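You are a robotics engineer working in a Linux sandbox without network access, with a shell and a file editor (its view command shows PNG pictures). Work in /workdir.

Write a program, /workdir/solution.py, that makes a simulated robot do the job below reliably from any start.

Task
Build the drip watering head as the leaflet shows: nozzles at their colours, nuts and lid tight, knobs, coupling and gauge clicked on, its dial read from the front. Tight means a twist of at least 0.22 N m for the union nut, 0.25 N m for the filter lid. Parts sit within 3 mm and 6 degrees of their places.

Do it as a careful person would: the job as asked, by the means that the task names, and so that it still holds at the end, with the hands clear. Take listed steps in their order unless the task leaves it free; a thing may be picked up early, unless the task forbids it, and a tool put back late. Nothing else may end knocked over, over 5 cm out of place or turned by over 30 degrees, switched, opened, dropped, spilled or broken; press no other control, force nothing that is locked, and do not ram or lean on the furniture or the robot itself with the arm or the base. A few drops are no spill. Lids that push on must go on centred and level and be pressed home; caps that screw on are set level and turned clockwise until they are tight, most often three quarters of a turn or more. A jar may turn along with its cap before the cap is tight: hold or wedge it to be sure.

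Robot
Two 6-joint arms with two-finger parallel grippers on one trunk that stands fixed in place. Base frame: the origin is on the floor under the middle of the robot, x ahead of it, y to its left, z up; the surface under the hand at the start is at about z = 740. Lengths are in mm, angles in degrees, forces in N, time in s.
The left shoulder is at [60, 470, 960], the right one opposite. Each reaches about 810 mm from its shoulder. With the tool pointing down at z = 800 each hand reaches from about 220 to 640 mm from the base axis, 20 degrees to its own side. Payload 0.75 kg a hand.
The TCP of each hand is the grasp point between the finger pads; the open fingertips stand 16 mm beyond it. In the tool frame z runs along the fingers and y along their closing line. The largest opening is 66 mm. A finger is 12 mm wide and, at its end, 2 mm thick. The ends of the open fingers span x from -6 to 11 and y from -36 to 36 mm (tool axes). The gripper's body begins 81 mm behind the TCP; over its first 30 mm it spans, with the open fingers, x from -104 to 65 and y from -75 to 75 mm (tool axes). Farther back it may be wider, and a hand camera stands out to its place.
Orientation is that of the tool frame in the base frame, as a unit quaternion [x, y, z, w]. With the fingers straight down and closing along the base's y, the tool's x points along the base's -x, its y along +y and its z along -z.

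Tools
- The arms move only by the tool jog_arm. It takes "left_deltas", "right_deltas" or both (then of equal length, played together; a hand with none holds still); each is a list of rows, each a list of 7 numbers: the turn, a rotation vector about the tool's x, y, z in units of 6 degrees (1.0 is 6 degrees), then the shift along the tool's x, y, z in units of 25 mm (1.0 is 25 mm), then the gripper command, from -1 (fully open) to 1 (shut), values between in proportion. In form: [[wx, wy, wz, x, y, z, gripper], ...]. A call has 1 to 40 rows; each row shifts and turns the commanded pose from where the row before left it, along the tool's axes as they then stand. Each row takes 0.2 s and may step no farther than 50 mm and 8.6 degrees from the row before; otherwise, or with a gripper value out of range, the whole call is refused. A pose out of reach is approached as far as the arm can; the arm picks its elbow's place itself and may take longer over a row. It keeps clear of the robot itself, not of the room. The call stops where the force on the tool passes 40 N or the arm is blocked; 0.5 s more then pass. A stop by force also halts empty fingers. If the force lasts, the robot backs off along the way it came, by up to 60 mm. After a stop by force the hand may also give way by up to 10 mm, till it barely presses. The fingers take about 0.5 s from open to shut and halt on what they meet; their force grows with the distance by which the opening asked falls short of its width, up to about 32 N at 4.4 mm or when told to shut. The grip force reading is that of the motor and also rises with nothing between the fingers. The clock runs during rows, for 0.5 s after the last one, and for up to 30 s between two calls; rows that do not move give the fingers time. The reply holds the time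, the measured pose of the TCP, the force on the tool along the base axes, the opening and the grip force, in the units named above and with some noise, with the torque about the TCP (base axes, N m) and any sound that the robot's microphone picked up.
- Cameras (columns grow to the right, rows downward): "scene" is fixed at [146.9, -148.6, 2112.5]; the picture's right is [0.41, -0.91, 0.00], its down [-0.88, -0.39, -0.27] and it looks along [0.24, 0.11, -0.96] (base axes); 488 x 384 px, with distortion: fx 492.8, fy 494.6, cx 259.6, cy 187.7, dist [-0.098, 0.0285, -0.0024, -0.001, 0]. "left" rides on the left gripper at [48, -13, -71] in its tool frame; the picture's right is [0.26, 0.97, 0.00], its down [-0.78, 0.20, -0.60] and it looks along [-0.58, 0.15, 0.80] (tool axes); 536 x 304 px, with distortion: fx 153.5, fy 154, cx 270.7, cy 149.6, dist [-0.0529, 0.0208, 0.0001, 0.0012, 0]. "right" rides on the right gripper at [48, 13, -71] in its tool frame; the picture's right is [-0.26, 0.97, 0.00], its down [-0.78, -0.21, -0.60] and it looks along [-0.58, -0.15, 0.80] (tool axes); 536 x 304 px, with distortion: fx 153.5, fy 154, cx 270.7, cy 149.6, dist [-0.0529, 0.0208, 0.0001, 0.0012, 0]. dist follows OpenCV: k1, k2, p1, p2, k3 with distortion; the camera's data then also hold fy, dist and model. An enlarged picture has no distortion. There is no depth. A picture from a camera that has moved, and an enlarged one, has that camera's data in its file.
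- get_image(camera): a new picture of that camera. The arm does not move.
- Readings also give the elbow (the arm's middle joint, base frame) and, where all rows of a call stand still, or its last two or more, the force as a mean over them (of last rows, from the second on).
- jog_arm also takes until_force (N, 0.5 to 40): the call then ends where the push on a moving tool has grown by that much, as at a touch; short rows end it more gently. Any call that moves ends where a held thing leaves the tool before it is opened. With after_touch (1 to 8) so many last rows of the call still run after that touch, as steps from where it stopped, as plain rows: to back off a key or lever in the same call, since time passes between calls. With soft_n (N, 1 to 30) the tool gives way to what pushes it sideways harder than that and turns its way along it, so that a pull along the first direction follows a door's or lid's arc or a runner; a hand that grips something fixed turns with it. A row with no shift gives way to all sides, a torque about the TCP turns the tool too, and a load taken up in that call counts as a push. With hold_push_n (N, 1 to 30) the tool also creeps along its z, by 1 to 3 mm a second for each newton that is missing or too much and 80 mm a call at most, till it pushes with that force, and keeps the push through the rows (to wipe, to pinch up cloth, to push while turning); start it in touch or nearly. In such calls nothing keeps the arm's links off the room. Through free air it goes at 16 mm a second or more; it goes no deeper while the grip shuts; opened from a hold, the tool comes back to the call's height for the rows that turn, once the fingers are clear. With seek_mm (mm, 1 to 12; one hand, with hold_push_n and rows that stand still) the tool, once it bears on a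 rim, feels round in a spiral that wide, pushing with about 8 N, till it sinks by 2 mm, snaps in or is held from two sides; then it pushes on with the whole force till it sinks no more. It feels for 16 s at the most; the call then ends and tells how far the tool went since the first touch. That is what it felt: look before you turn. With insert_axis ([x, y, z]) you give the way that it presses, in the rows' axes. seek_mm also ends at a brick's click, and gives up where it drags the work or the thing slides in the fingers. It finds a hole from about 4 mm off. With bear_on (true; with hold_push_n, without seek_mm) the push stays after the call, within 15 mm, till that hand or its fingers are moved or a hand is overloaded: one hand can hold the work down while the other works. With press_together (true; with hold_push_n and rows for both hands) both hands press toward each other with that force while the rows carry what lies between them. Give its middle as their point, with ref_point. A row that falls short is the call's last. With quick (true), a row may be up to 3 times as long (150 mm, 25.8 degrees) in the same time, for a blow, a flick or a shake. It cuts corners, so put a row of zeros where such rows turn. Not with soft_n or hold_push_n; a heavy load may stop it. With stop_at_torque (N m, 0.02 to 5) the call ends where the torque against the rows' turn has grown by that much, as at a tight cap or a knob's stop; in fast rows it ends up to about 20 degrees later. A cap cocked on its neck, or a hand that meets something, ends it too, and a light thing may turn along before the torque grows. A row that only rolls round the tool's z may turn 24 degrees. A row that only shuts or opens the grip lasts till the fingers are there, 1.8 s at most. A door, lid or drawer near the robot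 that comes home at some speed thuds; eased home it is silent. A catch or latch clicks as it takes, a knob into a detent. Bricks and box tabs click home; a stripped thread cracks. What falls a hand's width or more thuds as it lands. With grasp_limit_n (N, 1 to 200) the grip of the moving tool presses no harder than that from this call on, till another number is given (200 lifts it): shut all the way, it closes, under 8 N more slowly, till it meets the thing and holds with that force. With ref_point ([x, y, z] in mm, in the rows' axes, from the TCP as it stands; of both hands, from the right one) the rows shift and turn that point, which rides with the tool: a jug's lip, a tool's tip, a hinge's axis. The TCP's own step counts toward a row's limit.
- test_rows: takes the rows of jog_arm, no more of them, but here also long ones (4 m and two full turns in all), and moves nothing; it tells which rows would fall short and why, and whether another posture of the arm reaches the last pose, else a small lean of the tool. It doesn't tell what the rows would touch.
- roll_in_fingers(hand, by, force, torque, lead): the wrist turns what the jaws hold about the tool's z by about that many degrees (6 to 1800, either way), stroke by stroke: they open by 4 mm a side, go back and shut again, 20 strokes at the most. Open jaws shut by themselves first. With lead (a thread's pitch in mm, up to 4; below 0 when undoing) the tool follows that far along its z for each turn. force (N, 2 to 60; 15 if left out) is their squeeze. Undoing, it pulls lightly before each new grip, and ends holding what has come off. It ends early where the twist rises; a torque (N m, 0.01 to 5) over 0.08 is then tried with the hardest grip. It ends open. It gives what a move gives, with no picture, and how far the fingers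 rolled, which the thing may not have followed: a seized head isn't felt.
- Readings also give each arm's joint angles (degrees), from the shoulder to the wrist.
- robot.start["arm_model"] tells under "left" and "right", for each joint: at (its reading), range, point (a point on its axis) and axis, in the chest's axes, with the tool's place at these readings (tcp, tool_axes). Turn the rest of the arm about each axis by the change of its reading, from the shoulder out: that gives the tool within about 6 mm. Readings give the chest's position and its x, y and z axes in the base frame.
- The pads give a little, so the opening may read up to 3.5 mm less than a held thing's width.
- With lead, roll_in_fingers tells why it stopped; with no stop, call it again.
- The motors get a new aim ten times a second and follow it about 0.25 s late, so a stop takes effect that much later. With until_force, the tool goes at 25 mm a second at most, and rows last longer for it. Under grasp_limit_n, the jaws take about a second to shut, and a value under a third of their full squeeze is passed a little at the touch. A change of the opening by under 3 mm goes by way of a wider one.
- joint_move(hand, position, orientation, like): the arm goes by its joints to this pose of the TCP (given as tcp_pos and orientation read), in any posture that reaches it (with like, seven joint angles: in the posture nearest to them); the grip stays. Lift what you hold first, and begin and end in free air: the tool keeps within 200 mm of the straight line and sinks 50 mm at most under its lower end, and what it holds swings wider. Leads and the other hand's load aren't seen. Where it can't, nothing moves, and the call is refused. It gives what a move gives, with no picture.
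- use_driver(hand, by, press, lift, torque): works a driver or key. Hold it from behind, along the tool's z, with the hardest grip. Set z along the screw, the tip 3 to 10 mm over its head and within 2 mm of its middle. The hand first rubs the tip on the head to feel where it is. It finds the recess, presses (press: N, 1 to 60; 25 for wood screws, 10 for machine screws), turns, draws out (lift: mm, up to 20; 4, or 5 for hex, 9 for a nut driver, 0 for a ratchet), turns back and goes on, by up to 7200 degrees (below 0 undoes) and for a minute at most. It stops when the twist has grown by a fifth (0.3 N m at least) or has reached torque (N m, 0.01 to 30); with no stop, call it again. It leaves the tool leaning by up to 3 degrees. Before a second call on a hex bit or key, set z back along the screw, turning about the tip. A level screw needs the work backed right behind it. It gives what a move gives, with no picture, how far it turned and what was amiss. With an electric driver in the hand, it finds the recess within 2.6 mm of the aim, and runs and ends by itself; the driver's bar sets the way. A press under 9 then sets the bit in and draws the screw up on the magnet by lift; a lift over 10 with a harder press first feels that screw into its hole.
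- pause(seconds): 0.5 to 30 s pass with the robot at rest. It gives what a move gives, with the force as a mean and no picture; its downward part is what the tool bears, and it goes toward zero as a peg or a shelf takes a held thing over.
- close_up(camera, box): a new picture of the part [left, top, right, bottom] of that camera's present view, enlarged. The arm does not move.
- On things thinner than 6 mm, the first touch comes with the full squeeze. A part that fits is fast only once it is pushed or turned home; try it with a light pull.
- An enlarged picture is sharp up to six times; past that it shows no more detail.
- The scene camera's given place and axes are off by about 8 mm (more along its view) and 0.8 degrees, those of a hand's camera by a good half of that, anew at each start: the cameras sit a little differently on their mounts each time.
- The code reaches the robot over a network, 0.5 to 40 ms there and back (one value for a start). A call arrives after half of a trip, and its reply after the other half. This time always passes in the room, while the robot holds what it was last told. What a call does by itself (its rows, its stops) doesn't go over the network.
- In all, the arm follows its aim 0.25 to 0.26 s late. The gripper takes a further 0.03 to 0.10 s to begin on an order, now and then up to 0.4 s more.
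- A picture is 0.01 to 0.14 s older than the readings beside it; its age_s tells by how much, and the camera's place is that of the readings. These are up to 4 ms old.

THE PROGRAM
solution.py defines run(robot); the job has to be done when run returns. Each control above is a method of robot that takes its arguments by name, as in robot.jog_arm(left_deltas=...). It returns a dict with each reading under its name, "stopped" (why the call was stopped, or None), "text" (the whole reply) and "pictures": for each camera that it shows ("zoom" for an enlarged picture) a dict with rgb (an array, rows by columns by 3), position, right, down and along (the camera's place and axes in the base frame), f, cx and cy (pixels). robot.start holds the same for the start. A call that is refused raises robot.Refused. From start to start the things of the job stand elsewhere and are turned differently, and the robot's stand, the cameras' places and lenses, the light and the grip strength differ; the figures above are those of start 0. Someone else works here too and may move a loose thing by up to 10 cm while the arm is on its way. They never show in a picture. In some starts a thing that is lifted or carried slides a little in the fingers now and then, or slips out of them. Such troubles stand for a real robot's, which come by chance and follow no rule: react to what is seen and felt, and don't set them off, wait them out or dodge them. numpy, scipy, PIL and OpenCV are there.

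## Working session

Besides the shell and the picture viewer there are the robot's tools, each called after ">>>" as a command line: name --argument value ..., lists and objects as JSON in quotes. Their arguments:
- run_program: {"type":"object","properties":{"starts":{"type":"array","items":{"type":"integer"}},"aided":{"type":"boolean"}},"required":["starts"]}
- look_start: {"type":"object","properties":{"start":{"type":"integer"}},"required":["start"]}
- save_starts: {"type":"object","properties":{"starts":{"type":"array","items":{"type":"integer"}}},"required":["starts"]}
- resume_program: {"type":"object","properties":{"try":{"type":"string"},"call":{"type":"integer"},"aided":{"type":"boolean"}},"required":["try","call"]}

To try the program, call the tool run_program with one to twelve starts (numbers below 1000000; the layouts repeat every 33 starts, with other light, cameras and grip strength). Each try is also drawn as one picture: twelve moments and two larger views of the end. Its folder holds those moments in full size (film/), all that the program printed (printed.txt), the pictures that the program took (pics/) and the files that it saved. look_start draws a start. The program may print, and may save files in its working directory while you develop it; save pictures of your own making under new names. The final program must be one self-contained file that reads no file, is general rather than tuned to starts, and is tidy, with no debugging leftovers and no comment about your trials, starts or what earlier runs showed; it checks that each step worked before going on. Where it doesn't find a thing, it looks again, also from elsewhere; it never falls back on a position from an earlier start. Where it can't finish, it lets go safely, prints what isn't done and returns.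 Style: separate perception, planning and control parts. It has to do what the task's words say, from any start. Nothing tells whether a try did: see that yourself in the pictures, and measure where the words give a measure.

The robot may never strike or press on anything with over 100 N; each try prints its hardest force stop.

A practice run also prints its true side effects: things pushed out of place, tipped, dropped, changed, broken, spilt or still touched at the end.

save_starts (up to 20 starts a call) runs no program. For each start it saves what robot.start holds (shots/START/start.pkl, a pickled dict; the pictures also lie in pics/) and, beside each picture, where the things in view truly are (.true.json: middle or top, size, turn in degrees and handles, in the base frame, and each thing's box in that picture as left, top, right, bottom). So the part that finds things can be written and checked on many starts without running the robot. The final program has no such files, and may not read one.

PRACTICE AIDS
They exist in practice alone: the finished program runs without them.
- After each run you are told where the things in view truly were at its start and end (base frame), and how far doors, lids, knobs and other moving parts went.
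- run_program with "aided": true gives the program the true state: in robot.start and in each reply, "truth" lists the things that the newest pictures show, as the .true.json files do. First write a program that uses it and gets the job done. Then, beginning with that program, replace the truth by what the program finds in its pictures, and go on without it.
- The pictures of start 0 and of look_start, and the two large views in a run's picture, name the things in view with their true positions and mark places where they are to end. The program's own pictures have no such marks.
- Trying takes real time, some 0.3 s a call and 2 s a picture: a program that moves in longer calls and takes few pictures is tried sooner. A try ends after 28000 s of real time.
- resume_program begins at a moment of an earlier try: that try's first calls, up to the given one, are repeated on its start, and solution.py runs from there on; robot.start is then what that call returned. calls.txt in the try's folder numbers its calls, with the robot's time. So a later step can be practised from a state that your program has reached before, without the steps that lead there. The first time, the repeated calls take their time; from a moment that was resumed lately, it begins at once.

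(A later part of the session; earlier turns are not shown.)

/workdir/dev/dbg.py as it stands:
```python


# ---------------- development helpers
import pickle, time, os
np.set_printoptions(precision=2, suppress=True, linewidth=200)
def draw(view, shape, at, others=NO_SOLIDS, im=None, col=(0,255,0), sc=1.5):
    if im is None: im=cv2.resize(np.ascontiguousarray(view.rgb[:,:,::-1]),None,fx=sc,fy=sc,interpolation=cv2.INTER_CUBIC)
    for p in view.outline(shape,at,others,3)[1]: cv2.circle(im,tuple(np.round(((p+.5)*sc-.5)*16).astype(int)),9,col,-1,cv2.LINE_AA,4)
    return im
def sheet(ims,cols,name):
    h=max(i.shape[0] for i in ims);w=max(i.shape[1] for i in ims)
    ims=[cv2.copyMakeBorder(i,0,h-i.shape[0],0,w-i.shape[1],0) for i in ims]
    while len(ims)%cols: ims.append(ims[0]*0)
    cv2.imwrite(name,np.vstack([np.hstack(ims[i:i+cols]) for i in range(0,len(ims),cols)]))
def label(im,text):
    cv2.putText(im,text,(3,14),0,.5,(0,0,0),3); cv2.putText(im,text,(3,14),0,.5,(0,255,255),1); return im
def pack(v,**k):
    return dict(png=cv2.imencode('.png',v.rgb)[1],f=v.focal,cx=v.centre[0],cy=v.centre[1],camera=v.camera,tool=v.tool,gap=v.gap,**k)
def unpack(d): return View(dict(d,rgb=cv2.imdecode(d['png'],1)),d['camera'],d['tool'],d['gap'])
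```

```bash
cd /workdir && wc -l src/* dev/trace.py && cat build.sh && cat src/10_geometry* src/20_models*
```

```text
   176 src/10_geometry.py
   266 src/20_models.py
   174 src/30_vision.py
   252 src/35_finding.py
   102 src/40_calibration.py
   322 src/50_planning.py
   278 src/60_control.py
   165 src/70_lookout.py
   253 src/80_skills.py
   131 src/90_job.py
    95 dev/trace.py
  2214 total
#!/bin/bash
# ./build.sh -> clean solution; ./build.sh dev [files] -> traced one
cd /workdir; cat src/*.py dev/dbg.py > dev/L.py
if [ "$1" = dev ]; then shift; cat src/*.py dev/dbg.py dev/trace.py "$@" > solution.py; else cat src/*.py > solution.py; fi
python3 -m py_compile solution.py && wc -l solution.py; python3 -m pyflakes solution.py 2>/dev/null | head
"""Builds the drip watering head that the leaflet shows.

Lengths are in mm, angles in degrees and forces in N. A pose is a 4 x 4 matrix in the base frame.
The parts of this file: geometry, models, perception, planning, control, the job.
"""
import copy
import itertools
from collections import Counter
from dataclasses import dataclass, field

import cv2
import numpy as np
from scipy.spatial import ConvexHull
from scipy.spatial.distance import cdist
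from scipy.spatial.transform import Rotation

cv2.setNumThreads(1)

HANDS = ("left", "right")
UP = np.array([0.0, 0.0, 1.0])


class Trouble(Exception):
    """A step did not work; the caller may try again."""


# ======================================================================================
# Geometry
# ======================================================================================

def rot(vector):
    """The rotation matrix of a rotation vector."""
    return cv2.Rodrigues(np.radians(np.asarray(vector, float)))[0]


def rotvec(matrix):
    return Rotation.from_matrix(matrix).as_rotvec(degrees=True)


def pose(place=(0, 0, 0), turn=np.eye(3)):
    result = np.eye(4)
    result[:3, :3], result[:3, 3] = turn, place
    return result


def flat_pose(x, y, z, yaw=0.0):
    return pose((x, y, z), rot(UP * yaw))


def inverse(a):
    return pose(-a[:3, :3].T @ a[:3, 3], a[:3, :3].T)


def carry(a, points):
    return np.asarray(points, float) @ a[:3, :3].T + a[:3, 3]


def shifted(a, by):
    return pose(a[:3, 3] + by, a[:3, :3])


def moved(a, twist):
    """The pose shifted by twist[:3] and turned about its own origin by twist[3:], in base axes."""
    return pose(a[:3, 3] + twist[:3], rot(twist[3:]) @ a[:3, :3])


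def twist_between(a, b):
    return np.r_[b[:3, 3] - a[:3, 3], rotvec(b[:3, :3] @ a[:3, :3].T)]


def length(vector):
    return np.linalg.norm(vector, axis=-1)


def unit(vector):
    return vector / (length(vector)[..., None] + 1e-12)


def heading(vector):
    return np.degrees(np.arctan2(vector[1], vector[0]))


def wrap(angle):
    return (angle + 180) % 360 - 180


def turn_onto(a, b):
    """The shortest rotation vector that takes direction a to direction b."""
    axis = np.cross(a, b)
    return unit(axis) * np.degrees(np.arctan2(length(axis), a @ b))


def angle_between(a, b):
    return np.degrees(np.arctan2(length(np.cross(a, b)), a @ b))


def swing(axis, a, b):
    """The angle about an axis that brings direction a nearest to direction b."""
    return np.degrees(np.arctan2(np.cross(a, b) @ axis, a @ b - (a @ axis) * (b @ axis)))


def tool_turn(yaw, pitch=0.0):
    """Fingers down, pitched forward toward the heading yaw, with the camera behind them."""
    return rot(UP * yaw) @ rot((0, -pitch, 0)) @ np.diag([-1.0, 1.0, -1.0])


class Kinematics:
    """One arm's chain of six joints."""

    JOINTS = [0, 1, 3, 4, 5, 6]
    REACH = 600.0

    def __init__(self, model, chest):
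        self.zero = np.array(model["at"])[self.JOINTS]
        self.limits = np.array(model["range"])[self.JOINTS]
        self.points = np.array(model["point"])[self.JOINTS] + chest
        self.axes = unit(np.array(model["axis"])[self.JOINTS])
        self.tool = pose(model["tcp"] + chest, Rotation.from_matrix(np.transpose(model["tool_axes"])).as_matrix())
        self.shoulder, self.sense = self.points[1], np.sign(self.axes[5] @ self.tool[:3, 2])
        self.wrist = carry(inverse(self.tool), self.points[4])
        links = self.points[[2, 4]] - self.points[[1, 2]]
        self.links, self.bend = length(links), angle_between(*links)
        self.errors = np.zeros(6)       # about how far the joints lie from their readings

    def chain(self, angles):
        """The tool's pose, and a point and the direction of each joint's axis."""
        frame, points, axes = np.eye(4), [], []
        for axis, point, angle in zip(self.axes, self.points, angles - self.zero):
            points.append(carry(frame, point))
            axes.append(frame[:3, :3] @ axis)
            turn = rot(axis * angle)
            frame = frame @ pose(point - turn @ point, turn)
        return frame @ self.tool, np.array(points), np.array(axes)

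    def forward(self, angles):
        return self.chain(angles)[0]

    def jacobian(self, angles, local=(0, 0, 0)):
        """The tool's pose, and the twist of a point of the tool for one degree of each joint."""
        tool, points, axes = self.chain(angles)
        return tool, np.vstack([np.radians(np.cross(axes, carry(tool, local) - points)).T, axes.T])

    def span(self, goal):
        """How far the wrist is from the shoulder in a pose."""
        return length(carry(goal, self.wrist) - self.shoulder)

    def backward(self, goal):
        """The joint angles for a pose; None near a joint's end, a stretched elbow or a straight wrist."""
        wrist, span, (upper, lower) = carry(goal, self.wrist), self.span(goal), self.links
        if not 200 < span < self.REACH:
            return None
        angles = self.zero.copy()
        angles[2] += np.degrees(np.arccos((span ** 2 - upper ** 2 - lower ** 2) / (2 * upper * lower))) - self.bend
        for joint in (0, 1):
            _, points, axes = self.chain(angles)
            angles[joint] += swing(axes[joint], points[4] - points[joint], wrist - points[joint])
        _, points, _ = self.chain(angles)
        angles[4] = angle_between(points[4] - points[2], goal[:3, 2])
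        if angles[4] < 10:
            return None
        for joint, column in ((3, 2), (5, 0)):
            tool, _, axes = self.chain(angles)
            angles[joint] = wrap(angles[joint] + swing(axes[joint], tool[:3, column], goal[:3, column]))
        tool, jacobian = self.jacobian(angles)
        angles += np.linalg.solve(jacobian, twist_between(tool, goal))
        return angles if ((angles > self.limits[:, 0] + 8) & (angles < self.limits[:, 1] - 8)).all() else None

    def weight_torques(self, angles):
        """About how many N m the arm's own weight puts on each joint."""
        tool, points, axes = self.chain(angles)
        middles = [0.3 * points[1] + 0.7 * points[2], (points[2] + points[4]) / 2, carry(tool, (-15, 0, -130))]
        torques = np.zeros(6)
        for joint, first in ((1, 0), (2, 1), (3, 2), (4, 2)):
            arm = np.sum(middles[first:] - points[joint], axis=0)
            torques[joint] = np.cross(arm, -0.0088 * UP) @ axes[joint]
        return torques


# ======================================================================================
# Models: the shapes of the hand, the plate and the parts
# ======================================================================================

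TABLE, TABLE_FRONT = 740.0, 190.0
BOARD = TABLE + 8.0
STAND_FRONT, STAND_TOP = 180.0, 845.0       # the robot's own stand


class Shape:
    """The edges that a thing shows in a picture, and the cylinders that it fills."""

    def __init__(self):
        self.circles, self.walls, self.pipes, self.lines, self.cylinders = [], [], [], [], []
        self.rims = []      # circles that show at one height on the eye's side and at another beyond

    def add_post(self, x, y, sections, circles):
        """An upright round thing: sections are (radius, z, radius, z), circles (radius, z)."""
        for r0, z0, r1, z1 in sections:
            self.walls.append((x, y, r0, z0, r1, z1))
            self.cylinders.append((x, y, z0, x, y, z1, min(r0, r1)))
        self.circles += [(x, y, z, r) for r, z in circles]

    def add_pipe(self, a, b, radius):
        self.pipes.append((np.array(a, float), np.array(b, float), radius))
        self.cylinders.append((*a, *b, radius))

    def add_lines(self, *corners):
        self.lines += [(np.array(a, float), np.array(b, float)) for a, b in zip(corners, corners[1:])]

    def solids(self, at):
        """Rows of (one end, other end, radius) in the base frame."""
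        c = np.array(self.cylinders, float).reshape(-1, 7)
        return np.c_[carry(at, c[:, :3]), carry(at, c[:, 3:6]), c[:, 6]]

    def edges(self, eye, step):
        """Points on the edges as seen from the eye, and the edges' directions there."""
        points, directions, lines = [], [], list(self.lines)
        for x, y, near, far, r in [(x, y, z, z, r) for x, y, z, r in self.circles] + self.rims:
            a = np.linspace(0, 2 * np.pi, max(6, int(2 * np.pi * r / step)), endpoint=False)
            z = np.where(eye[0] * np.cos(a) + eye[1] * np.sin(a) > r, near, far)
            points.append(np.stack([x + r * np.cos(a), y + r * np.sin(a), z], 1))
            directions.append(np.stack([-np.sin(a), np.cos(a), 0 * a], 1))
        for x, y, r0, z0, r1, z1 in self.walls:
            to_eye = eye - (x, y, z0)
            cosine = (r0 + to_eye[2] * (r1 - r0) / (z1 - z0)) / (np.hypot(*to_eye[:2]) + 1e-9)
            for side in (-1, 1) if abs(cosine) < 1 else ():
                a = np.arctan2(to_eye[1], to_eye[0]) + side * np.arccos(cosine)
                out = np.array([np.cos(a), np.sin(a), 0])
                lines.append((r0 * out + (x, y, z0), r1 * out + (x, y, z1)))
        for a, b, r in self.pipes:
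            axis = unit(b - a)
            to_eye = eye - a - axis * ((eye - a) @ axis)
            cosine = min(r / length(to_eye), 1)
            for side in (-1, 1):
                out = cosine * unit(to_eye) + side * np.sqrt(1 - cosine ** 2) * np.cross(axis, unit(to_eye))
                lines.append((a + r * out, b + r * out))
        for a, b in lines:
            count = max(1, int(length(b - a) / step))
            points.append(a + ((np.arange(count) + 0.5) / count)[:, None] * (b - a))
            directions.append(np.tile(unit(b - a), (count, 1)))
        return np.vstack(points), np.vstack(directions)


# One finger in tool axes, with y counted outward from half the opening: z, x from, x to, y from, y to.
FINGER = [(16, -1.2, 8.5, 0, 2.1), (-30, -17.6, 18, 4.4, 21.7), (-47, -23, 26.5, 6, 26), (-81, -26, 26, 7, 28)]
FINGERTIP, PAD = np.array([3.6, 0.0, 16.0]), np.array([3.6, 0.0, 13.0])
FINGER_CORNERS = np.array([[(x, y, z) for x in (x0, x1) for y in (y0, y1)] for z, x0, x1, y0, y1 in FINGER])
FINGER_PLANES = [np.unique(ConvexHull(np.vstack(pair)).equations.round(5), axis=0)
                 for pair in zip(FINGER_CORNERS, FINGER_CORNERS[1:])]


def lattice(*spans):
    """The points of a lattice, given (from, to, count) for each axis."""
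    return np.array(list(itertools.product(*[np.linspace(*span) for span in spans])))


FINGER_SKIN = np.vstack([lattice((x0, x1, 5), (y0, y1, 3), (z, z, 1))
                         for z in (16, 12, 8, 3, -3, -10, -18, -27, -37, -47, -60, -72)
                         for x0, x1, y0, y1 in [[np.interp(z, *np.array(FINGER)[::-1, [0, k]].T) for k in (1, 2, 3, 4)]]])
HAND_SKIN = np.vstack([lattice((-42, 42, 7), (-75, 75, 11), (-81, -111, 2)),
                       lattice((-104, 65, 13), (-35, 35, 6), (-81, -111, 2)),
                       lattice((32, 64, 3), (-33, 33, 5), (-66, -66, 1)),
                       lattice((-45, 45, 4), (-45, 45, 4), (-140, -220, 3))])


def finger_skin(gap):
    """Points all over both fingers, in tool axes."""
    return np.vstack([(FINGER_SKIN + (0, gap / 2, 0)) * (1, side, 1) for side in (-1, 1)])


def finger_shape(gap):
    """The straight outlines of the open fingertips, in tool axes."""
    shape = Shape()
    for side in (-1, 1):
        for line in ([(0.0, -0.08, 16), (7.3, -0.08, 16)], [(-1.87, 0.1, 14.2), (-14.05, 3.44, -20)],
                     [(8.92, 2.91, 14.08), (13.45, 12.32, -8)]):
            shape.add_lines(*[(x, side * (gap / 2 + y), z) for x, y, z in line])
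    return shape


# The plate's frame lies on the table under its middle, with the labels toward -y.
PLATE_SIZE = np.array([119.4, 99.5, 15.0])
COLUMNS = (-78.0, 0.0, 78.0)
LABEL_ROW, OUTLET_ROW, VALVE_ROW, REAR_ROW = -86.8, -58.3, 1.7, 65.7


def plate_shape():
    shape, (w, d, top), pipe = Shape(), PLATE_SIZE, 27.35
    for x in COLUMNS:
        shape.add_post(x, OUTLET_ROW, [(13.0, top, 13.0, 46.3), (13.25, 46.3, 13.25, 56.4)],
                       [(13.0, top), (13.25, 46.3), (13.25, 56.4), (10.65, 56.4)])
        shape.add_post(x, VALVE_ROW, [(14.95, top, 14.95, 47.25), (3.5, 47.25, 3.5, 58.1)],
                       [(14.95, top), (14.95, 47.25), (3.5, 47.25), (3.5, 58.1)])
        shape.add_pipe((x, OUTLET_ROW, pipe), (x, VALVE_ROW, pipe), 9.0)
        shape.add_lines((x + 27.8, -96.3, top), (x + 27.8, -77.2, top), (x - 27.8, -77.2, top), (x - 27.8, -96.3, top))
    for x, body, shoulder, stud, end in ((-78, 15.65, 45.55, 7.3, 63.6), (78, 13.6, 45.45, 4.4, 57.6)):
        shape.add_post(x, REAR_ROW, [(body, top, body, shoulder), (stud, shoulder, stud, end)],
                       [(body, top), (body, shoulder), (stud, shoulder), (stud, end)])
    shape.add_post(0, REAR_ROW, [(28.8, top, 28.8, 61.4), (23.65, 61.4, 23.65, 78.4)],
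                   [(28.8, top), (28.8, 61.4), (23.65, 78.4), (20.55, 78.4)])
    for y in (VALVE_ROW, REAR_ROW):
        shape.add_pipe((-78, y, pipe), (78, y, pipe), 11.05)
    shape.add_pipe((0, VALVE_ROW, pipe), (0, REAR_ROW, pipe), 11.05)
    shape.add_lines(*[(x * w, y * d, top - 0.5) for x, y in ((-1, -1), (1, -1), (1, 1), (-1, 1), (-1, -1))])
    return shape


PLATE = plate_shape()
PLATE_CORNERS = np.array([(-1, -1, 1), (1, -1, 1), (1, 1, 1), (-1, 1, 1)]) * PLATE_SIZE
PLATE_HULL = np.vstack([PLATE_CORNERS, PLATE_CORNERS * (1, 1, 0), lattice((-98, 98, 2), (-75, 95, 2), (80, 80, 1))])
PLATE_POSTS = [(x, y, r) for x, y, z0, _, _, z1, r in PLATE.cylinders if z0 == PLATE_SIZE[2] and r < 20]


def lathe(profile, circles):
    """A round part from its outline and its visible circles, both as (radius, z)."""
    shape = Shape()
    shape.add_post(0, 0, [(*a, *b) for a, b in zip(profile, profile[1:]) if b[1] > a[1]], circles)
    return shape


def circle(radius, z, count=16):
    a = np.linspace(0, 2 * np.pi, count, endpoint=False)
    return np.c_[radius * np.cos(a), radius * np.sin(a), np.full(count, z)]


def thin_ring(outer, inner, height):
    """A ring of which only the silhouette counts."""
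    shape, corners = Shape(), circle((outer + inner) / 2, height / 2, 12)
    shape.rims = [(0, 0, 0.8, height - 0.8, outer), (0, 0, height - 0.8, 0.8, inner)]
    shape.cylinders = [(*a, *b, 1.5) for a, b in zip(corners, np.roll(corners, 1, 0))]
    return shape


@dataclass(eq=False)
class Kind:
    """A kind of part. Its frame lies in the middle of its underside."""
    name: str
    colour: str
    shape: Shape
    grip_width: float
    grip_height: float      # of the fingertips over its underside
    squeeze: float
    steepest: float         # how far the tool may lean while it puts the part on
    raised: float = 0.0     # how high its holder keeps it over the board
    reversible: bool = False
    shiny: bool = False     # its sides mirror the table

    def __post_init__(self):
        rings = {(r, z) for _, _, z, r in self.shape.circles} | {w[k:k + 2] for w in self.shape.walls for k in (2, 4)}
        rings |= {(rim[4], z) for rim in self.shape.rims for z in rim[2:4]}
        self.hull = np.vstack([circle(r, z) for r, z in sorted(rings)])
        self.radius, self.height = self.hull[:, 0].max(), self.hull[:, 2].max()
        self.middle = UP * self.height / 2

    def resting(self, x, y, level, turn=np.eye(3)):
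        """The pose in which it rests on a level with its middle over a place."""
        dx, dy, _ = turn @ self.middle
        return pose((x - dx, y - dy, level - (self.hull @ turn[2]).min()), turn)


NOZZLE_SHAPE = lathe([(10, 0), (10, 6.8), (6.4, 6.8), (6.4, 32.5), (2.9, 35), (2.9, 43), (2.2, 46)],
                     [(10, 6.8), (2.2, 46)])
NOZZLES = {colour: Kind(colour + " nozzle", colour, NOZZLE_SHAPE, 12.8, 21, 20, 35) for colour in ("red", "blue", "yellow")}
SCREEN = Kind("filter screen", "grey",
              lathe([(14, 0), (14, 47.5)], [(14, z) for z in (0.5, 5, 15, 19, 29, 33, 43)] + [(13, 48), (10.3, 48)]),
              28, 38, 20, 35, reversible=True, shiny=True)
GASKET = Kind("filter gasket", "red", thin_ring(29, 24.3, 4), 4, 1.5, 10, 20, raised=7, reversible=True)
LID = Kind("filter lid", "green", lathe([(28.9, 0.5), (28.9, 29)], [(28.7, 0.5), (28.4, 30)]), 57.8, 14, 200, 30)
COUPLING = Kind("hose coupling", "yellow",
                lathe([(14.6, 0), (14.6, 19.5), (12.4, 19.5), (12.4, 29), (6.3, 33), (6.3, 47), (5, 52)],
                      [(14.5, 0.5), (14.3, 19.5), (12.4, 29), (5, 52), (3.6, 52)]), 24.8, 22.5, 200, 30)
GAUGE = Kind("pressure gauge", "grey",
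             lathe([(11, 0), (11, 16), (21.7, 16), (21.7, 31)], [(11, 0.3), (21.7, 16), (21.1, 32), (19.6, 32)]),
             43.4, 19, 200, 30, shiny=True)
KNOB = Kind("valve knob", "green", lathe([(13.8, 0.5), (13.8, 18)], [(13.5, 0.3), (13.4, 18.5)]), 27.8, 6, 200, 35)
SEAL = Kind("rubber seal", "red", lathe([(9.8, 1), (9.8, 4)], [(9.8, 0.9), (8.8, 5), (4.9, 5)]),
            20, 2.6, 6, 20, raised=7, reversible=True)
NUT = Kind("union nut", "grey", lathe([(17.8, 0.5), (17.8, 15)], [(17.6, 0.5), (17.05, 16), (7.4, 16)]),
           35.6, 4, 200, 30)
GASKET_WALL = 26.6          # the middle of the gasket's wall lies this far from its axis
RINGS = (SEAL, GASKET)
KINDS = [SCREEN, GASKET, LID, COUPLING, GAUGE, KNOB, SEAL, NUT, *NOZZLES.values()]
KITS = ((GASKET, LID, COUPLING, GAUGE), (KNOB, SEAL, NUT, *NOZZLES.values()))       # each is laid out on a board


@dataclass(eq=False)
class Part:
    kind: Kind
    pose: np.ndarray
    score: float = 1.0      # how well it was seen
    dial: float = 0.0       # by how much a gauge's dial is turned in its frame

    @property
    def centre(self):
        return carry(self.pose, self.kind.middle)

    @property
    def hull(self):
        return carry(self.pose, self.kind.hull)

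    @property
    def solids(self):
        return self.kind.shape.solids(self.pose)

    @property
    def upright(self):
        return self.pose[2, 2] > 0.7

    def carried(self, by):
        return Part(self.kind, by @ self.pose, self.score, self.dial)


@dataclass(eq=False)
class Seat:
    """Where a part belongs on the plate. The heights are those of the part's underside."""
    kind: Kind
    x: float
    y: float
    rim: float              # where it first meets the plate's fitting
    rest: float             # how far the hand takes it down
    home: float             # where it ends
    fastening: str = "none"
    height: float = None    # where the part is now, if it is there
    turned: float = 0.0     # how far it has been screwed on
    fast: bool = False
    done: bool = False

    def empty(self):
        self.height, self.turned, self.fast, self.done = None, 0.0, False, False

    def at(self, z, yaw=0.0):
        return flat_pose(self.x, self.y, z, yaw)


def leaflet_steps(colours):
    """The seats in the order of the leaflet, given the colours of the three labels."""
    return ([Seat(SCREEN, 0, REAR_ROW, 78.4, 42.0, 42.0), Seat(GASKET, 0, REAR_ROW, 78.4, 77.4, 61.4),
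             Seat(LID, 0, REAR_ROW, 78.4, 75.0, 66.0, "screw"), Seat(COUPLING, -78, REAR_ROW, 63.6, 45.5, 45.9, "click"),
             Seat(GAUGE, 78, REAR_ROW, 57.6, 45.5, 46.0, "click")]
            + [Seat(KNOB, x, VALVE_ROW, 58.1, 47.3, 48.0, "click") for x in COLUMNS]
            + [Seat(SEAL, x, OUTLET_ROW, 56.4, 54.6, 46.0) for x in COLUMNS]
            + [Seat(NOZZLES[colour], x, OUTLET_ROW, 56.4, 51.0, 51.0) for x, colour in zip(COLUMNS, colours)]
            + [Seat(NUT, x, OUTLET_ROW, 97.0, 54.5, 48.3, "screw") for x in COLUMNS])
```

```bash
cd /workdir && cat src/30_vision* src/35_finding*
```

```text
# ======================================================================================
# Perception: pictures
# ======================================================================================

NO_SOLIDS = np.zeros((0, 7))


def hidden_by(solids, eye, points, margin):
    """Which points lie behind one of the cylinders, each grown by the margin."""
    axis = solids[:, 3:6] - solids[:, :3]
    height, axis, origin, rays = length(axis), unit(axis), eye - solids[:, :3], points - eye
    level, climb = (origin * axis).sum(1), rays @ axis.T
    a = (rays ** 2).sum(1)[:, None] - climb ** 2 + 1e-9
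    b = rays @ origin.T - climb * level
    c = (origin ** 2).sum(1) - level ** 2 - (solids[:, 6] + margin) ** 2
    root = np.sqrt(np.maximum(b * b - a * c, 0))
    climb = np.where(abs(climb) < 1e-6, 1e-6, climb)
    ends = (-margin - level) / climb, (height + margin - level) / climb
    enter, leave = np.maximum((-b - root) / a, np.minimum(*ends)), np.minimum((-b + root) / a, np.maximum(*ends))
    return ((enter < leave) & (enter < 1) & (leave > 0)).any(1)


class View:
    """An undistorted picture, with the pose of its camera and of the hand that carries it."""

    def __init__(self, picture, camera, tool=None, gap=0.0):
        self.rgb = picture["rgb"]
        self.size = np.array(self.rgb.shape[1::-1])
        self.focal, self.centre = picture["f"], np.array([picture["cx"], picture["cy"]])
        self.camera, self.tool, self.gap = camera, tool, gap
        self.smooth = cv2.GaussianBlur(self.rgb.astype(np.float32), (0, 0), 0.9)
        self.grain = float(np.percentile(length(np.diff(self.smooth[::3], axis=1)), 30))
        self.maps = {}

    @property
    def eye(self):
        return self.camera[:3, 3]

    def local(self, points):
        return (points - self.eye) @ self.camera[:3, :3]

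    def pixels(self, points):
        local = self.local(points)
        return local[..., :2] / np.maximum(local[..., 2:], 1) * self.focal + self.centre

    def on_level(self, pixels, z):
        """Where the rays through the pixels meet a level plane."""
        flat = (pixels - self.centre) / self.focal
        rays = np.concatenate([flat, np.ones_like(flat[..., :1])], -1) @ self.camera[:3, :3].T
        return self.eye + rays * (z - self.eye[2]) / np.minimum(rays[..., 2:], -1e-3)

    def scale(self, point):
        """Pixels per mm at a point."""
        return self.focal / max(self.local(point)[2], 30)

    def behind_fingers(self, points, margin=0.7):
        hidden = np.zeros(len(points), bool)
        if self.tool is None:
            return hidden
        local = carry(inverse(self.tool), np.vstack([self.eye, points]))
        for side, planes in itertools.product((-1, 1), FINGER_PLANES):
            outside = (local * (1, side, 1) - (0, self.gap / 2, 0)) @ planes[:, :3].T + planes[:, 3] - margin
            slope = outside[1:] - outside[0]
            crossing = -outside[0] / np.where(abs(slope) < 1e-9, 1e-9, slope)
            hidden |= np.where(slope < 0, crossing, 0).max(1) < np.where(slope >= 0, crossing, 1).min(1).clip(max=1)
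        return hidden

    def shows(self, points, own=NO_SOLIDS, others=NO_SOLIDS):
        pixels = self.pixels(points)
        shown = (self.local(points)[:, 2] > 10) & (pixels > 3).all(1) & (pixels < self.size - 4).all(1)
        shown[shown] = ~hidden_by(own, self.eye, points[shown], -0.35)
        shown[shown] = ~(hidden_by(others, self.eye, points[shown], 0.7) | self.behind_fingers(points[shown]))
        return shown

    def outline(self, shape, at, others=NO_SOLIDS, spacing=5.0):
        """The visible edge points of a shape (in its own frame), their pixels and their normals."""
        points, directions = shape.edges(carry(inverse(at), self.eye), spacing / self.scale(at[:3, 3]))
        shown = self.shows(carry(at, points), shape.solids(at), others)
        points, directions = points[shown], directions[shown]
        pixels = self.pixels(carry(at, points))
        along = unit(self.pixels(carry(at, points + 0.1 * directions)) - pixels)
        return points, pixels, along[:, ::-1] * (1, -1)

    def sample(self, pixels):
        pixels = pixels.astype(np.float32)
        return cv2.remap(self.smooth, pixels[..., 0], pixels[..., 1], cv2.INTER_LINEAR, borderMode=cv2.BORDER_REPLICATE)

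    def edges_across(self, pixels, normals, reach):
        """Along each normal: the offsets of the picture's edges, and their strengths from 0 to 1."""
        offsets, along = np.arange(-reach - 2, reach + 3), normals[:, None, ::-1] * (1, -1)
        line = pixels[:, None] + offsets[:, None] * normals[:, None]
        before, middle, after = (self.sample(line + k * along) for k in (-1.5, 0, 1.5))
        profile = (before + middle + after) / 3
        slope = length(profile[:, 2:] - profile[:, :-2]) / 2
        left, top, right = slope[:, :-2], slope[:, 1:-1], slope[:, 2:]
        crosswise = length(after - before)[:, 2:-2] / 3
        floor = 1.2 + 1.5 * self.grain
        peak = (top >= left) & (top > right) & (top > floor) & (top > 1.3 * crosswise)
        where = offsets[2:-2] + np.where(peak, 0.5 * (left - right) / np.minimum(left - 2 * top + right, -1e-6), 0)
        return where, np.where(peak, top / (top + 2 * floor), 0)

    def direction_maps(self, shrink):
        """How much each pixel of the shrunken picture looks like an edge of each of 8 directions."""
        if shrink not in self.maps:
            small = cv2.resize(self.smooth, None, fx=1 / shrink, fy=1 / shrink, interpolation=cv2.INTER_AREA)
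            gx, gy = cv2.Sobel(small, -1, 1, 0) / 8, cv2.Sobel(small, -1, 0, 1) / 8
            xx, xy, yy = (gx * gx).sum(2), (gx * gy).sum(2), (gy * gy).sum(2)
            strength = np.sqrt(xx + yy) / (np.sqrt(xx + yy) + 12)
            maps = []
            for a in np.arange(8) * np.pi / 8:
                share = (xx * np.cos(a) ** 2 + xy * np.sin(2 * a) + yy * np.sin(a) ** 2) / (xx + yy + 1e-3)
                maps.append(cv2.GaussianBlur((share ** 3 - 0.3) * strength, (0, 0), 0.8))
            self.maps[shrink] = np.array(maps, np.float32)
        return self.maps[shrink]


@dataclass
class Fit:
    pose: np.ndarray
    score: float = 0.0      # the share of the visible outline that lies on edges of the picture
    points: int = 0


def slide(view, shape, at, reach, grain, others=NO_SOLIDS):
    """Slides a shape level, by up to the reach, to where its outline fits best; gives the pose and a score."""
    scale = view.scale(at[:3, 3])
    shrink = int(max(1, round(grain * scale)))
    _, pixels, normals = view.outline(shape, at, others, spacing=2.5 * shrink)
    if len(pixels) < 8:
        return at, 0.0
    span = int(reach * scale / shrink) + 1
    maps = np.pad(view.direction_maps(shrink), ((0, 0), (span, span + 1), (span, span + 1)))
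    windows = np.lib.stride_tricks.sliding_window_view(maps, (2 * span + 1, 2 * span + 1), axis=(1, 2))
    cells = ((pixels + 0.5) / shrink).astype(int)
    bins = np.round(np.arctan2(normals[:, 1], normals[:, 0]) / np.pi * 8).astype(int) % 8
    scores = windows[bins, cells[:, 1], cells[:, 0]].mean(0)
    step = (np.array(np.unravel_index(scores.argmax(), scores.shape))[::-1] - span) * shrink
    here, there = view.on_level(np.array([pixels.mean(0), pixels.mean(0) + step]), at[2, 3] + 10)
    return shifted(at, there - here), float(scores.max())


def fit_edges(view, shape, start, spread, capture, others=NO_SOLIDS, prior=None, worth=15, axes=np.eye(3)):
    """Moves a shape till its outline lies on the picture's edges, which may be `capture` mm away.

    `spread` tells how far the pose may be from the prior one (by default the start), as a twist in the axes.
    `worth` is the number of independent measurements that the whole outline is good for.
    """
    at, prior = start, start if prior is None else prior
    scale, both = view.scale(start[:3, 3]), np.kron(np.eye(2), axes)
    stiffness = both / np.square(spread) @ both.T
    fine = max(0.8, 0.15 * scale)
    rounds = int(np.log(max(capture * scale / fine, 1)) / np.log(1.5)) + 2
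    for width in np.geomspace(max(capture * scale, fine), fine, rounds):
        points, pixels, normals = view.outline(shape, at, others)
        if len(points) < 10:
            return Fit(start)
        where, strength = view.edges_across(pixels, normals, int(2.5 * width) + 1)
        for _ in range(4):
            world = carry(at, points)
            offset = ((view.pixels(world) - pixels) * normals).sum(1)
            weights = strength * np.exp(-0.5 * ((where - offset[:, None]) / width) ** 2)
            total = weights.sum(1)
            error = (weights * where).sum(1) / (total + 1e-9) - offset
            trust = total / (total + 0.2) * min(1, worth / len(points)) / (0.5 * width) ** 2
            local = view.local(world)
            pull = np.c_[normals, -(normals * local[:, :2]).sum(1) / local[:, 2]] * view.focal / local[:, 2:]
            pull = pull @ view.camera[:3, :3].T
            jacobian = np.c_[pull, np.radians(np.cross(world - at[:3, 3], pull))]
            at = moved(at, np.linalg.solve(jacobian.T @ (jacobian * trust[:, None]) + stiffness,
                                           jacobian.T @ (trust * error) + stiffness @ twist_between(at, prior)))
    near = (strength > 0) & (abs(where - offset[:, None]) < max(1.2, 0.35 * scale))
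    return Fit(at, float(near.any(1).mean()), len(points))


# ======================================================================================
# Perception: finding the plate and the parts
# ======================================================================================

# Colours as the logarithms of red and of blue over green.
COLOURS = {"wood": (0.24, -0.28), "red": (0.76, -0.2), "green": (-0.42, -0.3), "blue": (-0.3, 0.5),
           "yellow": (0.2, -0.9), "grey": (0.0, 0.02)}


def colour_mask(view, colour):
    if "colours" not in view.maps:
        logs = np.log(view.smooth + 10)
        chroma = logs[..., None, ::2] - logs[..., None, 1:2]
        view.maps["colours"] = length(chroma - np.float32(list(COLOURS.values()))).argmin(-1)
    return view.maps["colours"] == list(COLOURS).index(colour)


def edges_of(view, kind):
    """The view in which a part's edges are sought. The gasket's are faint, so only its redness is kept."""
    if kind is not GASKET:
        return view
    logs, tint = np.log(view.smooth + 10), copy.copy(view)
    red = logs[..., :1] - logs[..., 1:2]
    tint.smooth = np.repeat(150 * (red - max(float(np.median(red)), 0.2) - 0.1).clip(0, 0.3), 3, 2)
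    tint.maps, tint.grain = {}, 3.0
    return tint


def silhouette(view, points):
    return cv2.convexHull(view.pixels(points).clip(-3000, 3000).astype(np.float32))


def filled(view, outlines, grown=0):
    """A mask of the picture's pixels inside the outlines."""
    mask = np.zeros(view.rgb.shape[:2], np.uint8)
    for outline in outlines:
        cv2.fillConvexPoly(mask, outline.round().astype(np.int32), 1)
    return cv2.dilate(mask, np.ones((2 * grown + 1,) * 2, np.uint8)) > 0


def finger_mask(view):
    fingers = [carry(view.tool, (np.vstack(pair) + (0, view.gap / 2, 0)) * (1, side, 1))
               for side in (-1, 1) for pair in zip(FINGER_CORNERS[:2], FINGER_CORNERS[1:3])]
    return filled(view, [silhouette(view, finger) for finger in fingers], grown=int(view.focal / 60))


def blobs(view, colour, hidden):
    """The outlines of the patches of a colour, and whether each is seen whole."""
    mask = cv2.morphologyEx((colour_mask(view, colour) & ~hidden).astype(np.uint8), cv2.MORPH_OPEN, np.ones((3, 3)))
    border = cv2.dilate(np.pad(hidden[1:-1, 1:-1], 1, constant_values=True).astype(np.uint8), np.ones((3, 3)))
    for contour in cv2.findContours(mask, cv2.RETR_EXTERNAL, cv2.CHAIN_APPROX_NONE)[0]:
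        if cv2.contourArea(contour) > 25:
            whole = border[contour[:, 0, 1], contour[:, 0, 0]].mean() < 0.1
            yield cv2.convexHull(contour).astype(np.float32), whole


def overlap(a, b):
    common = cv2.intersectConvexConvex(a, b)[0]
    return common / (cv2.contourArea(a) + cv2.contourArea(b) - common + 1e-6)


def centre_of(outline):
    moments = cv2.moments(outline)
    return np.array([moments["m10"], moments["m01"]]) / (moments["m00"] + 1e-9)


def coloured_points(kind, at):
    """The points that bound the patch of colour that a part shows."""
    return carry(at, kind.hull[kind.hull[:, 2] > kind.height - 1.5] if kind.shiny and at[2, 2] > 0.7 else kind.hull)


def share_of(view, colour, points, others=NO_SOLIDS):
    """The share of the visible points that show a colour."""
    columns, rows = view.pixels(points[view.shows(points, others=others)]).round().astype(int).T
    return colour_mask(view, colour)[rows, columns].sum() / max(len(rows), 4)


def colour_share(view, kind, at, others=NO_SOLIDS):
    """The share of a part's visible surface that shows its colour."""
    points = coloured_points(kind, at)
    return share_of(view, kind.colour, points.mean(0) + (points - points.mean(0)) * (0.92 if kind is GASKET else 0.75), others)


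def attitudes(kind):
    """The ways in which a part may rest: upright, on its side or on its head."""
    yield np.eye(3)
    if kind not in RINGS:
        slant = np.degrees(np.arctan2(3.6, 30)) if kind.shape is NOZZLE_SHAPE else 0
        for yaw in range(0, 180 if kind.reversible else 360, 15):
            yield rot(UP * yaw) @ rot((0, 90 + slant, 0))


def spread_for(kind, at, across, height):
    """How far a part that rests may be from a pose: one that stands can only be shifted."""
    if at[2, 2] < 0.7:
        return [across, across, height, 3, 3, 12]
    return [across, across, height] + [8 if kind in RINGS else 0.3] * 2 + [0.01]


def explain_blob(view, outline, kind):
    """The pose of a part that best explains a patch of colour."""
    guesses = []
    for turn in attitudes(kind):
        at = kind.resting(0, 0, BOARD + kind.raised, turn)
        at = shifted(at, (view.on_level(centre_of(outline), at[2, 3]) - at[:3, 3]))
        for _ in range(2):
            points = coloured_points(kind, at)
            here, there = view.on_level(np.array([centre_of(silhouette(view, points)), centre_of(outline)]),
                                        points[:, 2].mean())
            at = shifted(at, there - here)
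        guesses.append((overlap(silhouette(view, coloured_points(kind, at)), outline), at))
    fits, edges = [Fit(np.eye(4))], edges_of(view, kind)
    for match, at in guesses[:1] + sorted(guesses[1:], key=lambda guess: -guess[0])[:2]:
        if match > 0.35:
            start, _ = slide(edges, kind.shape, at, 5, 0.7)
            fit = fit_edges(edges, kind.shape, start, spread_for(kind, at, 8, 4), 2)
            match = max(overlap(silhouette(view, points), outline)
                        for points in (coloured_points(kind, fit.pose), carry(fit.pose, kind.hull)))
            fit.score *= min(1, match / 0.8) * (1 if at[2, 2] > 0.7 else 0.85)
            if kind in RINGS:
                fit.score *= 1 - 0.5 * share_of(view, kind.colour, carry(fit.pose, circle(1.5, kind.height, 6)))
            fits.append(fit)
    return max(fits, key=lambda fit: fit.score)


def find_parts(view, kinds, ignored=()):
    """The parts that a view shows whole. `ignored` are sets of points that bound other things."""
    hidden, found = finger_mask(view) | filled(view, [silhouette(view, points) for points in ignored]), []
    for colour in dict.fromkeys(kind.colour for kind in kinds):
        for outline, whole in blobs(view, colour, hidden):
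            if whole:
                trials = [(kind, explain_blob(view, outline, kind)) for kind in kinds if kind.colour == colour]
                found.append(max(trials, key=lambda trial: trial[1].score))
    return [Part(kind, fit.pose, fit.score) for kind, fit in found if fit.score > 0.45]


def fit_resting(view, part, reach, others):
    """Finds a part again that rests within a reach of where it was."""
    kind, edges = part.kind, edges_of(view, part.kind)
    start, _ = slide(edges, kind.shape, part.pose, reach, 0.7, others)
    fit = fit_edges(edges, kind.shape, start, spread_for(kind, start, 8, 6), 4 if kind is GASKET else 2, others, worth=25)
    if kind is SEAL and angle_between(fit.pose[:3, 2], UP) < 10:
        level = flat_pose(*fit.pose[:3, 3], heading(start[:, 0]))
        fit = fit_edges(view, kind.shape, level, [8, 8, 6, 0.01, 0.01, 0.01], 1, others)
    fit.score *= min(1, colour_share(view, kind, fit.pose, others) / 0.6)
    return fit


def fit_held(view, load, sure):
    """Finds a part between the fingers, also where it has slid or swung in them; `sure` if it was seen there before."""
    kind, at, pad = load.kind, view.tool @ load.pose, carry(view.tool, PAD)
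    forward = unit(np.cross(view.tool[:3, 1], at[:3, 2]))
    axes = np.column_stack([forward, np.cross(at[:3, 2], forward), at[:3, 2]])
    edges, droop = edges_of(view, kind), 3 if kind is GASKET else 1.5
    fits = [fit_edges(edges, kind.shape, at, [2, 1, 2, droop, 2.5, 0.01], 1.5, worth=30, axes=axes)]
    if sure:
        fits.append(fit_edges(edges, kind.shape, at, [0.3] * 5 + [0.01], 0.4, axes=axes))
        fits[0].score -= 0.06
    if max(fit.score for fit in fits) < 0.7:
        for x, z, swung in itertools.product((-4, 0, 4), (0, -5), (-12, 0, 12)):
            start = pose(pad + axes @ (x, 0, z), rot(axes[:, 1] * swung)) @ pose(-pad) @ at
            fits.append(fit_edges(edges, kind.shape, start, [4, 1, 4, droop, 8, 0.01], 2.5, worth=30, axes=axes))
            fits[-1].score -= 0.1
    for fit in fits:
        fit.score *= min(1, colour_share(view, kind, fit.pose) / 0.5)
    return max(fits, key=lambda fit: fit.score)


def fit_seated(view, kind, at, others):
    """Finds a part near its pose on the plate."""
    fit = fit_edges(edges_of(view, kind), kind.shape, at, [2, 2, 4, 4, 4, 0.01], 3, others, worth=30)
    fit.score *= min(1, colour_share(view, kind, fit.pose, others) / 0.5)
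    return fit


def shows_seated(view, seat, plate, others):
    """Whether a view shows the part on its seat. A seal shows as red in the outlet's mouth but not on its rim."""
    if seat.kind is SEAL:
        mouth, rim = (share_of(view, "red", carry(plate @ seat.at(seat.rim), circle(r, 0, 24))) for r in (6.5, 12.3))
        return mouth > 0.4 and rim < 0.2
    at = plate @ seat.at(seat.height)
    fit = fit_seated(view, seat.kind, at, np.vstack([others, PLATE.solids(plate)]))
    off = twist_between(at, fit.pose)
    return fit.score > 0.5 and length(off[:2]) < 4 and abs(off[2]) < 8 and length(off[3:5]) < 12


def fit_plate(view, guess, reach, others):
    """Finds the plate again within a reach of where it was."""
    if reach < 6:
        return fit_edges(view, PLATE, guess, [4, 4, 3, 0.7, 0.7, 1], reach, others, worth=60)
    turned = [slide(view, PLATE, guess @ flat_pose(0, 0, 0, yaw), reach, 2.5, others) for yaw in range(-9, 10, 3)]
    return fit_edges(view, PLATE, max(turned, key=lambda trial: trial[1])[0], [30, 30, 20, 5, 5, 8], 7, others, worth=60)


def find_plate(view, others=NO_SOLIDS):
    """Finds the plate anywhere in a view, beginning at its coloured labels."""
    guesses = [(flat_pose(0, 0, TABLE), 0.0)]
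    for colour in NOZZLES:
        for outline, _ in blobs(view, colour, finger_mask(view)):
            corners = view.on_level(outline[:, 0], TABLE + PLATE_SIZE[2])[:, :2].astype(np.float32)
            (x, y), sides, angle = cv2.minAreaRect(corners)
            if 42 < max(sides) < 68 and 11 < min(sides) < 27:
                for yaw, column in itertools.product(angle + 90 * (sides[1] > sides[0]) + np.array([0, 180]), COLUMNS):
                    at = flat_pose(x, y, TABLE, yaw) @ pose((-column, -LABEL_ROW, 0))
                    guesses.append(slide(view, PLATE, at, 12, 2.5, others))
    fits = [fit_edges(view, PLATE, at, [30, 30, 20, 5, 5, 8], 7, others, worth=60)
            for at, score in sorted(guesses, key=lambda guess: -guess[1])[:3] if score > 0]
    return max(fits, key=lambda fit: fit.score * min(1, fit.points / 250), default=Fit(np.eye(4)))


def label_votes(view, plate):
    """For each label, the share of it that shows each of the nozzles' colours."""
    patch = np.array([(x, LABEL_ROW + y, PLATE_SIZE[2]) for x in range(-24, 25, 4) for y in range(-6, 7, 3)])
    votes = []
    for column in COLUMNS:
        points = carry(plate, patch + (column, 0, 0))
        columns, rows = view.pixels(points[view.shows(points, PLATE.solids(plate))]).round().astype(int).T
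        votes.append([colour_mask(view, colour)[rows, columns].sum() / len(patch) for colour in NOZZLES])
    return np.array(votes)


def dial_pattern(image):
    """The fine detail of a dial, drawn at 3 pixels per mm, by angle and radius."""
    detail = cv2.GaussianBlur(image, (0, 0), 1.0) - cv2.GaussianBlur(image, (0, 0), 5.0)
    return [cv2.warpPolar(detail, (54, 360), (66 + dx, 66 + dy), 54, cv2.INTER_LINEAR)[:, 12:]
            for dx, dy in itertools.product((0, -1.5, 1.5), repeat=2)]


def drawn_dial():
    """The gauge's face when it is read from -y: nine ticks, the needle at the first, and BAR below the hub."""
    image = np.zeros((133, 133), np.uint8)
    strokes = [(225 - 33.75 * k, 15.2 if k % 2 else 12.8, 18, 255) for k in range(9)] + [(225, 0, 13, 150)]
    for angle, inner, outer, white in strokes:
        way = 3 * np.array([np.cos(np.radians(angle)), -np.sin(np.radians(angle))])
        ends = [tuple(np.round((66 + radius * way) * 16).astype(int)) for radius in (inner, outer)]
        cv2.line(image, *ends, white, 3, cv2.LINE_AA, 4)
    cv2.putText(image, "BAR", (43, 107), cv2.FONT_HERSHEY_SIMPLEX, 0.76, 255, 2, cv2.LINE_AA)
    return dial_pattern(image.astype(np.float32))[0]


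def read_dial(view, at):
    """By how much a gauge's dial is turned in the frame of a pose, and how well it then matches."""
    steps = (np.arange(133) - 66) / 3
    face = np.stack([*np.meshgrid(steps, -steps), np.full((133, 133), GAUGE.height)], -1)
    drawn, matches = drawn_dial(), []
    for seen in dial_pattern(view.sample(view.pixels(carry(at, face))).mean(2)):
        spectrum = (np.fft.rfft(seen, axis=0) * np.fft.rfft(drawn, axis=0).conj()).sum(1)
        matches.append(np.fft.irfft(spectrum) / (np.linalg.norm(seen) * np.linalg.norm(drawn) + 1e-6))
    matches = np.max(matches, axis=0)
    return wrap(-float(matches.argmax())), float(matches.max())
```

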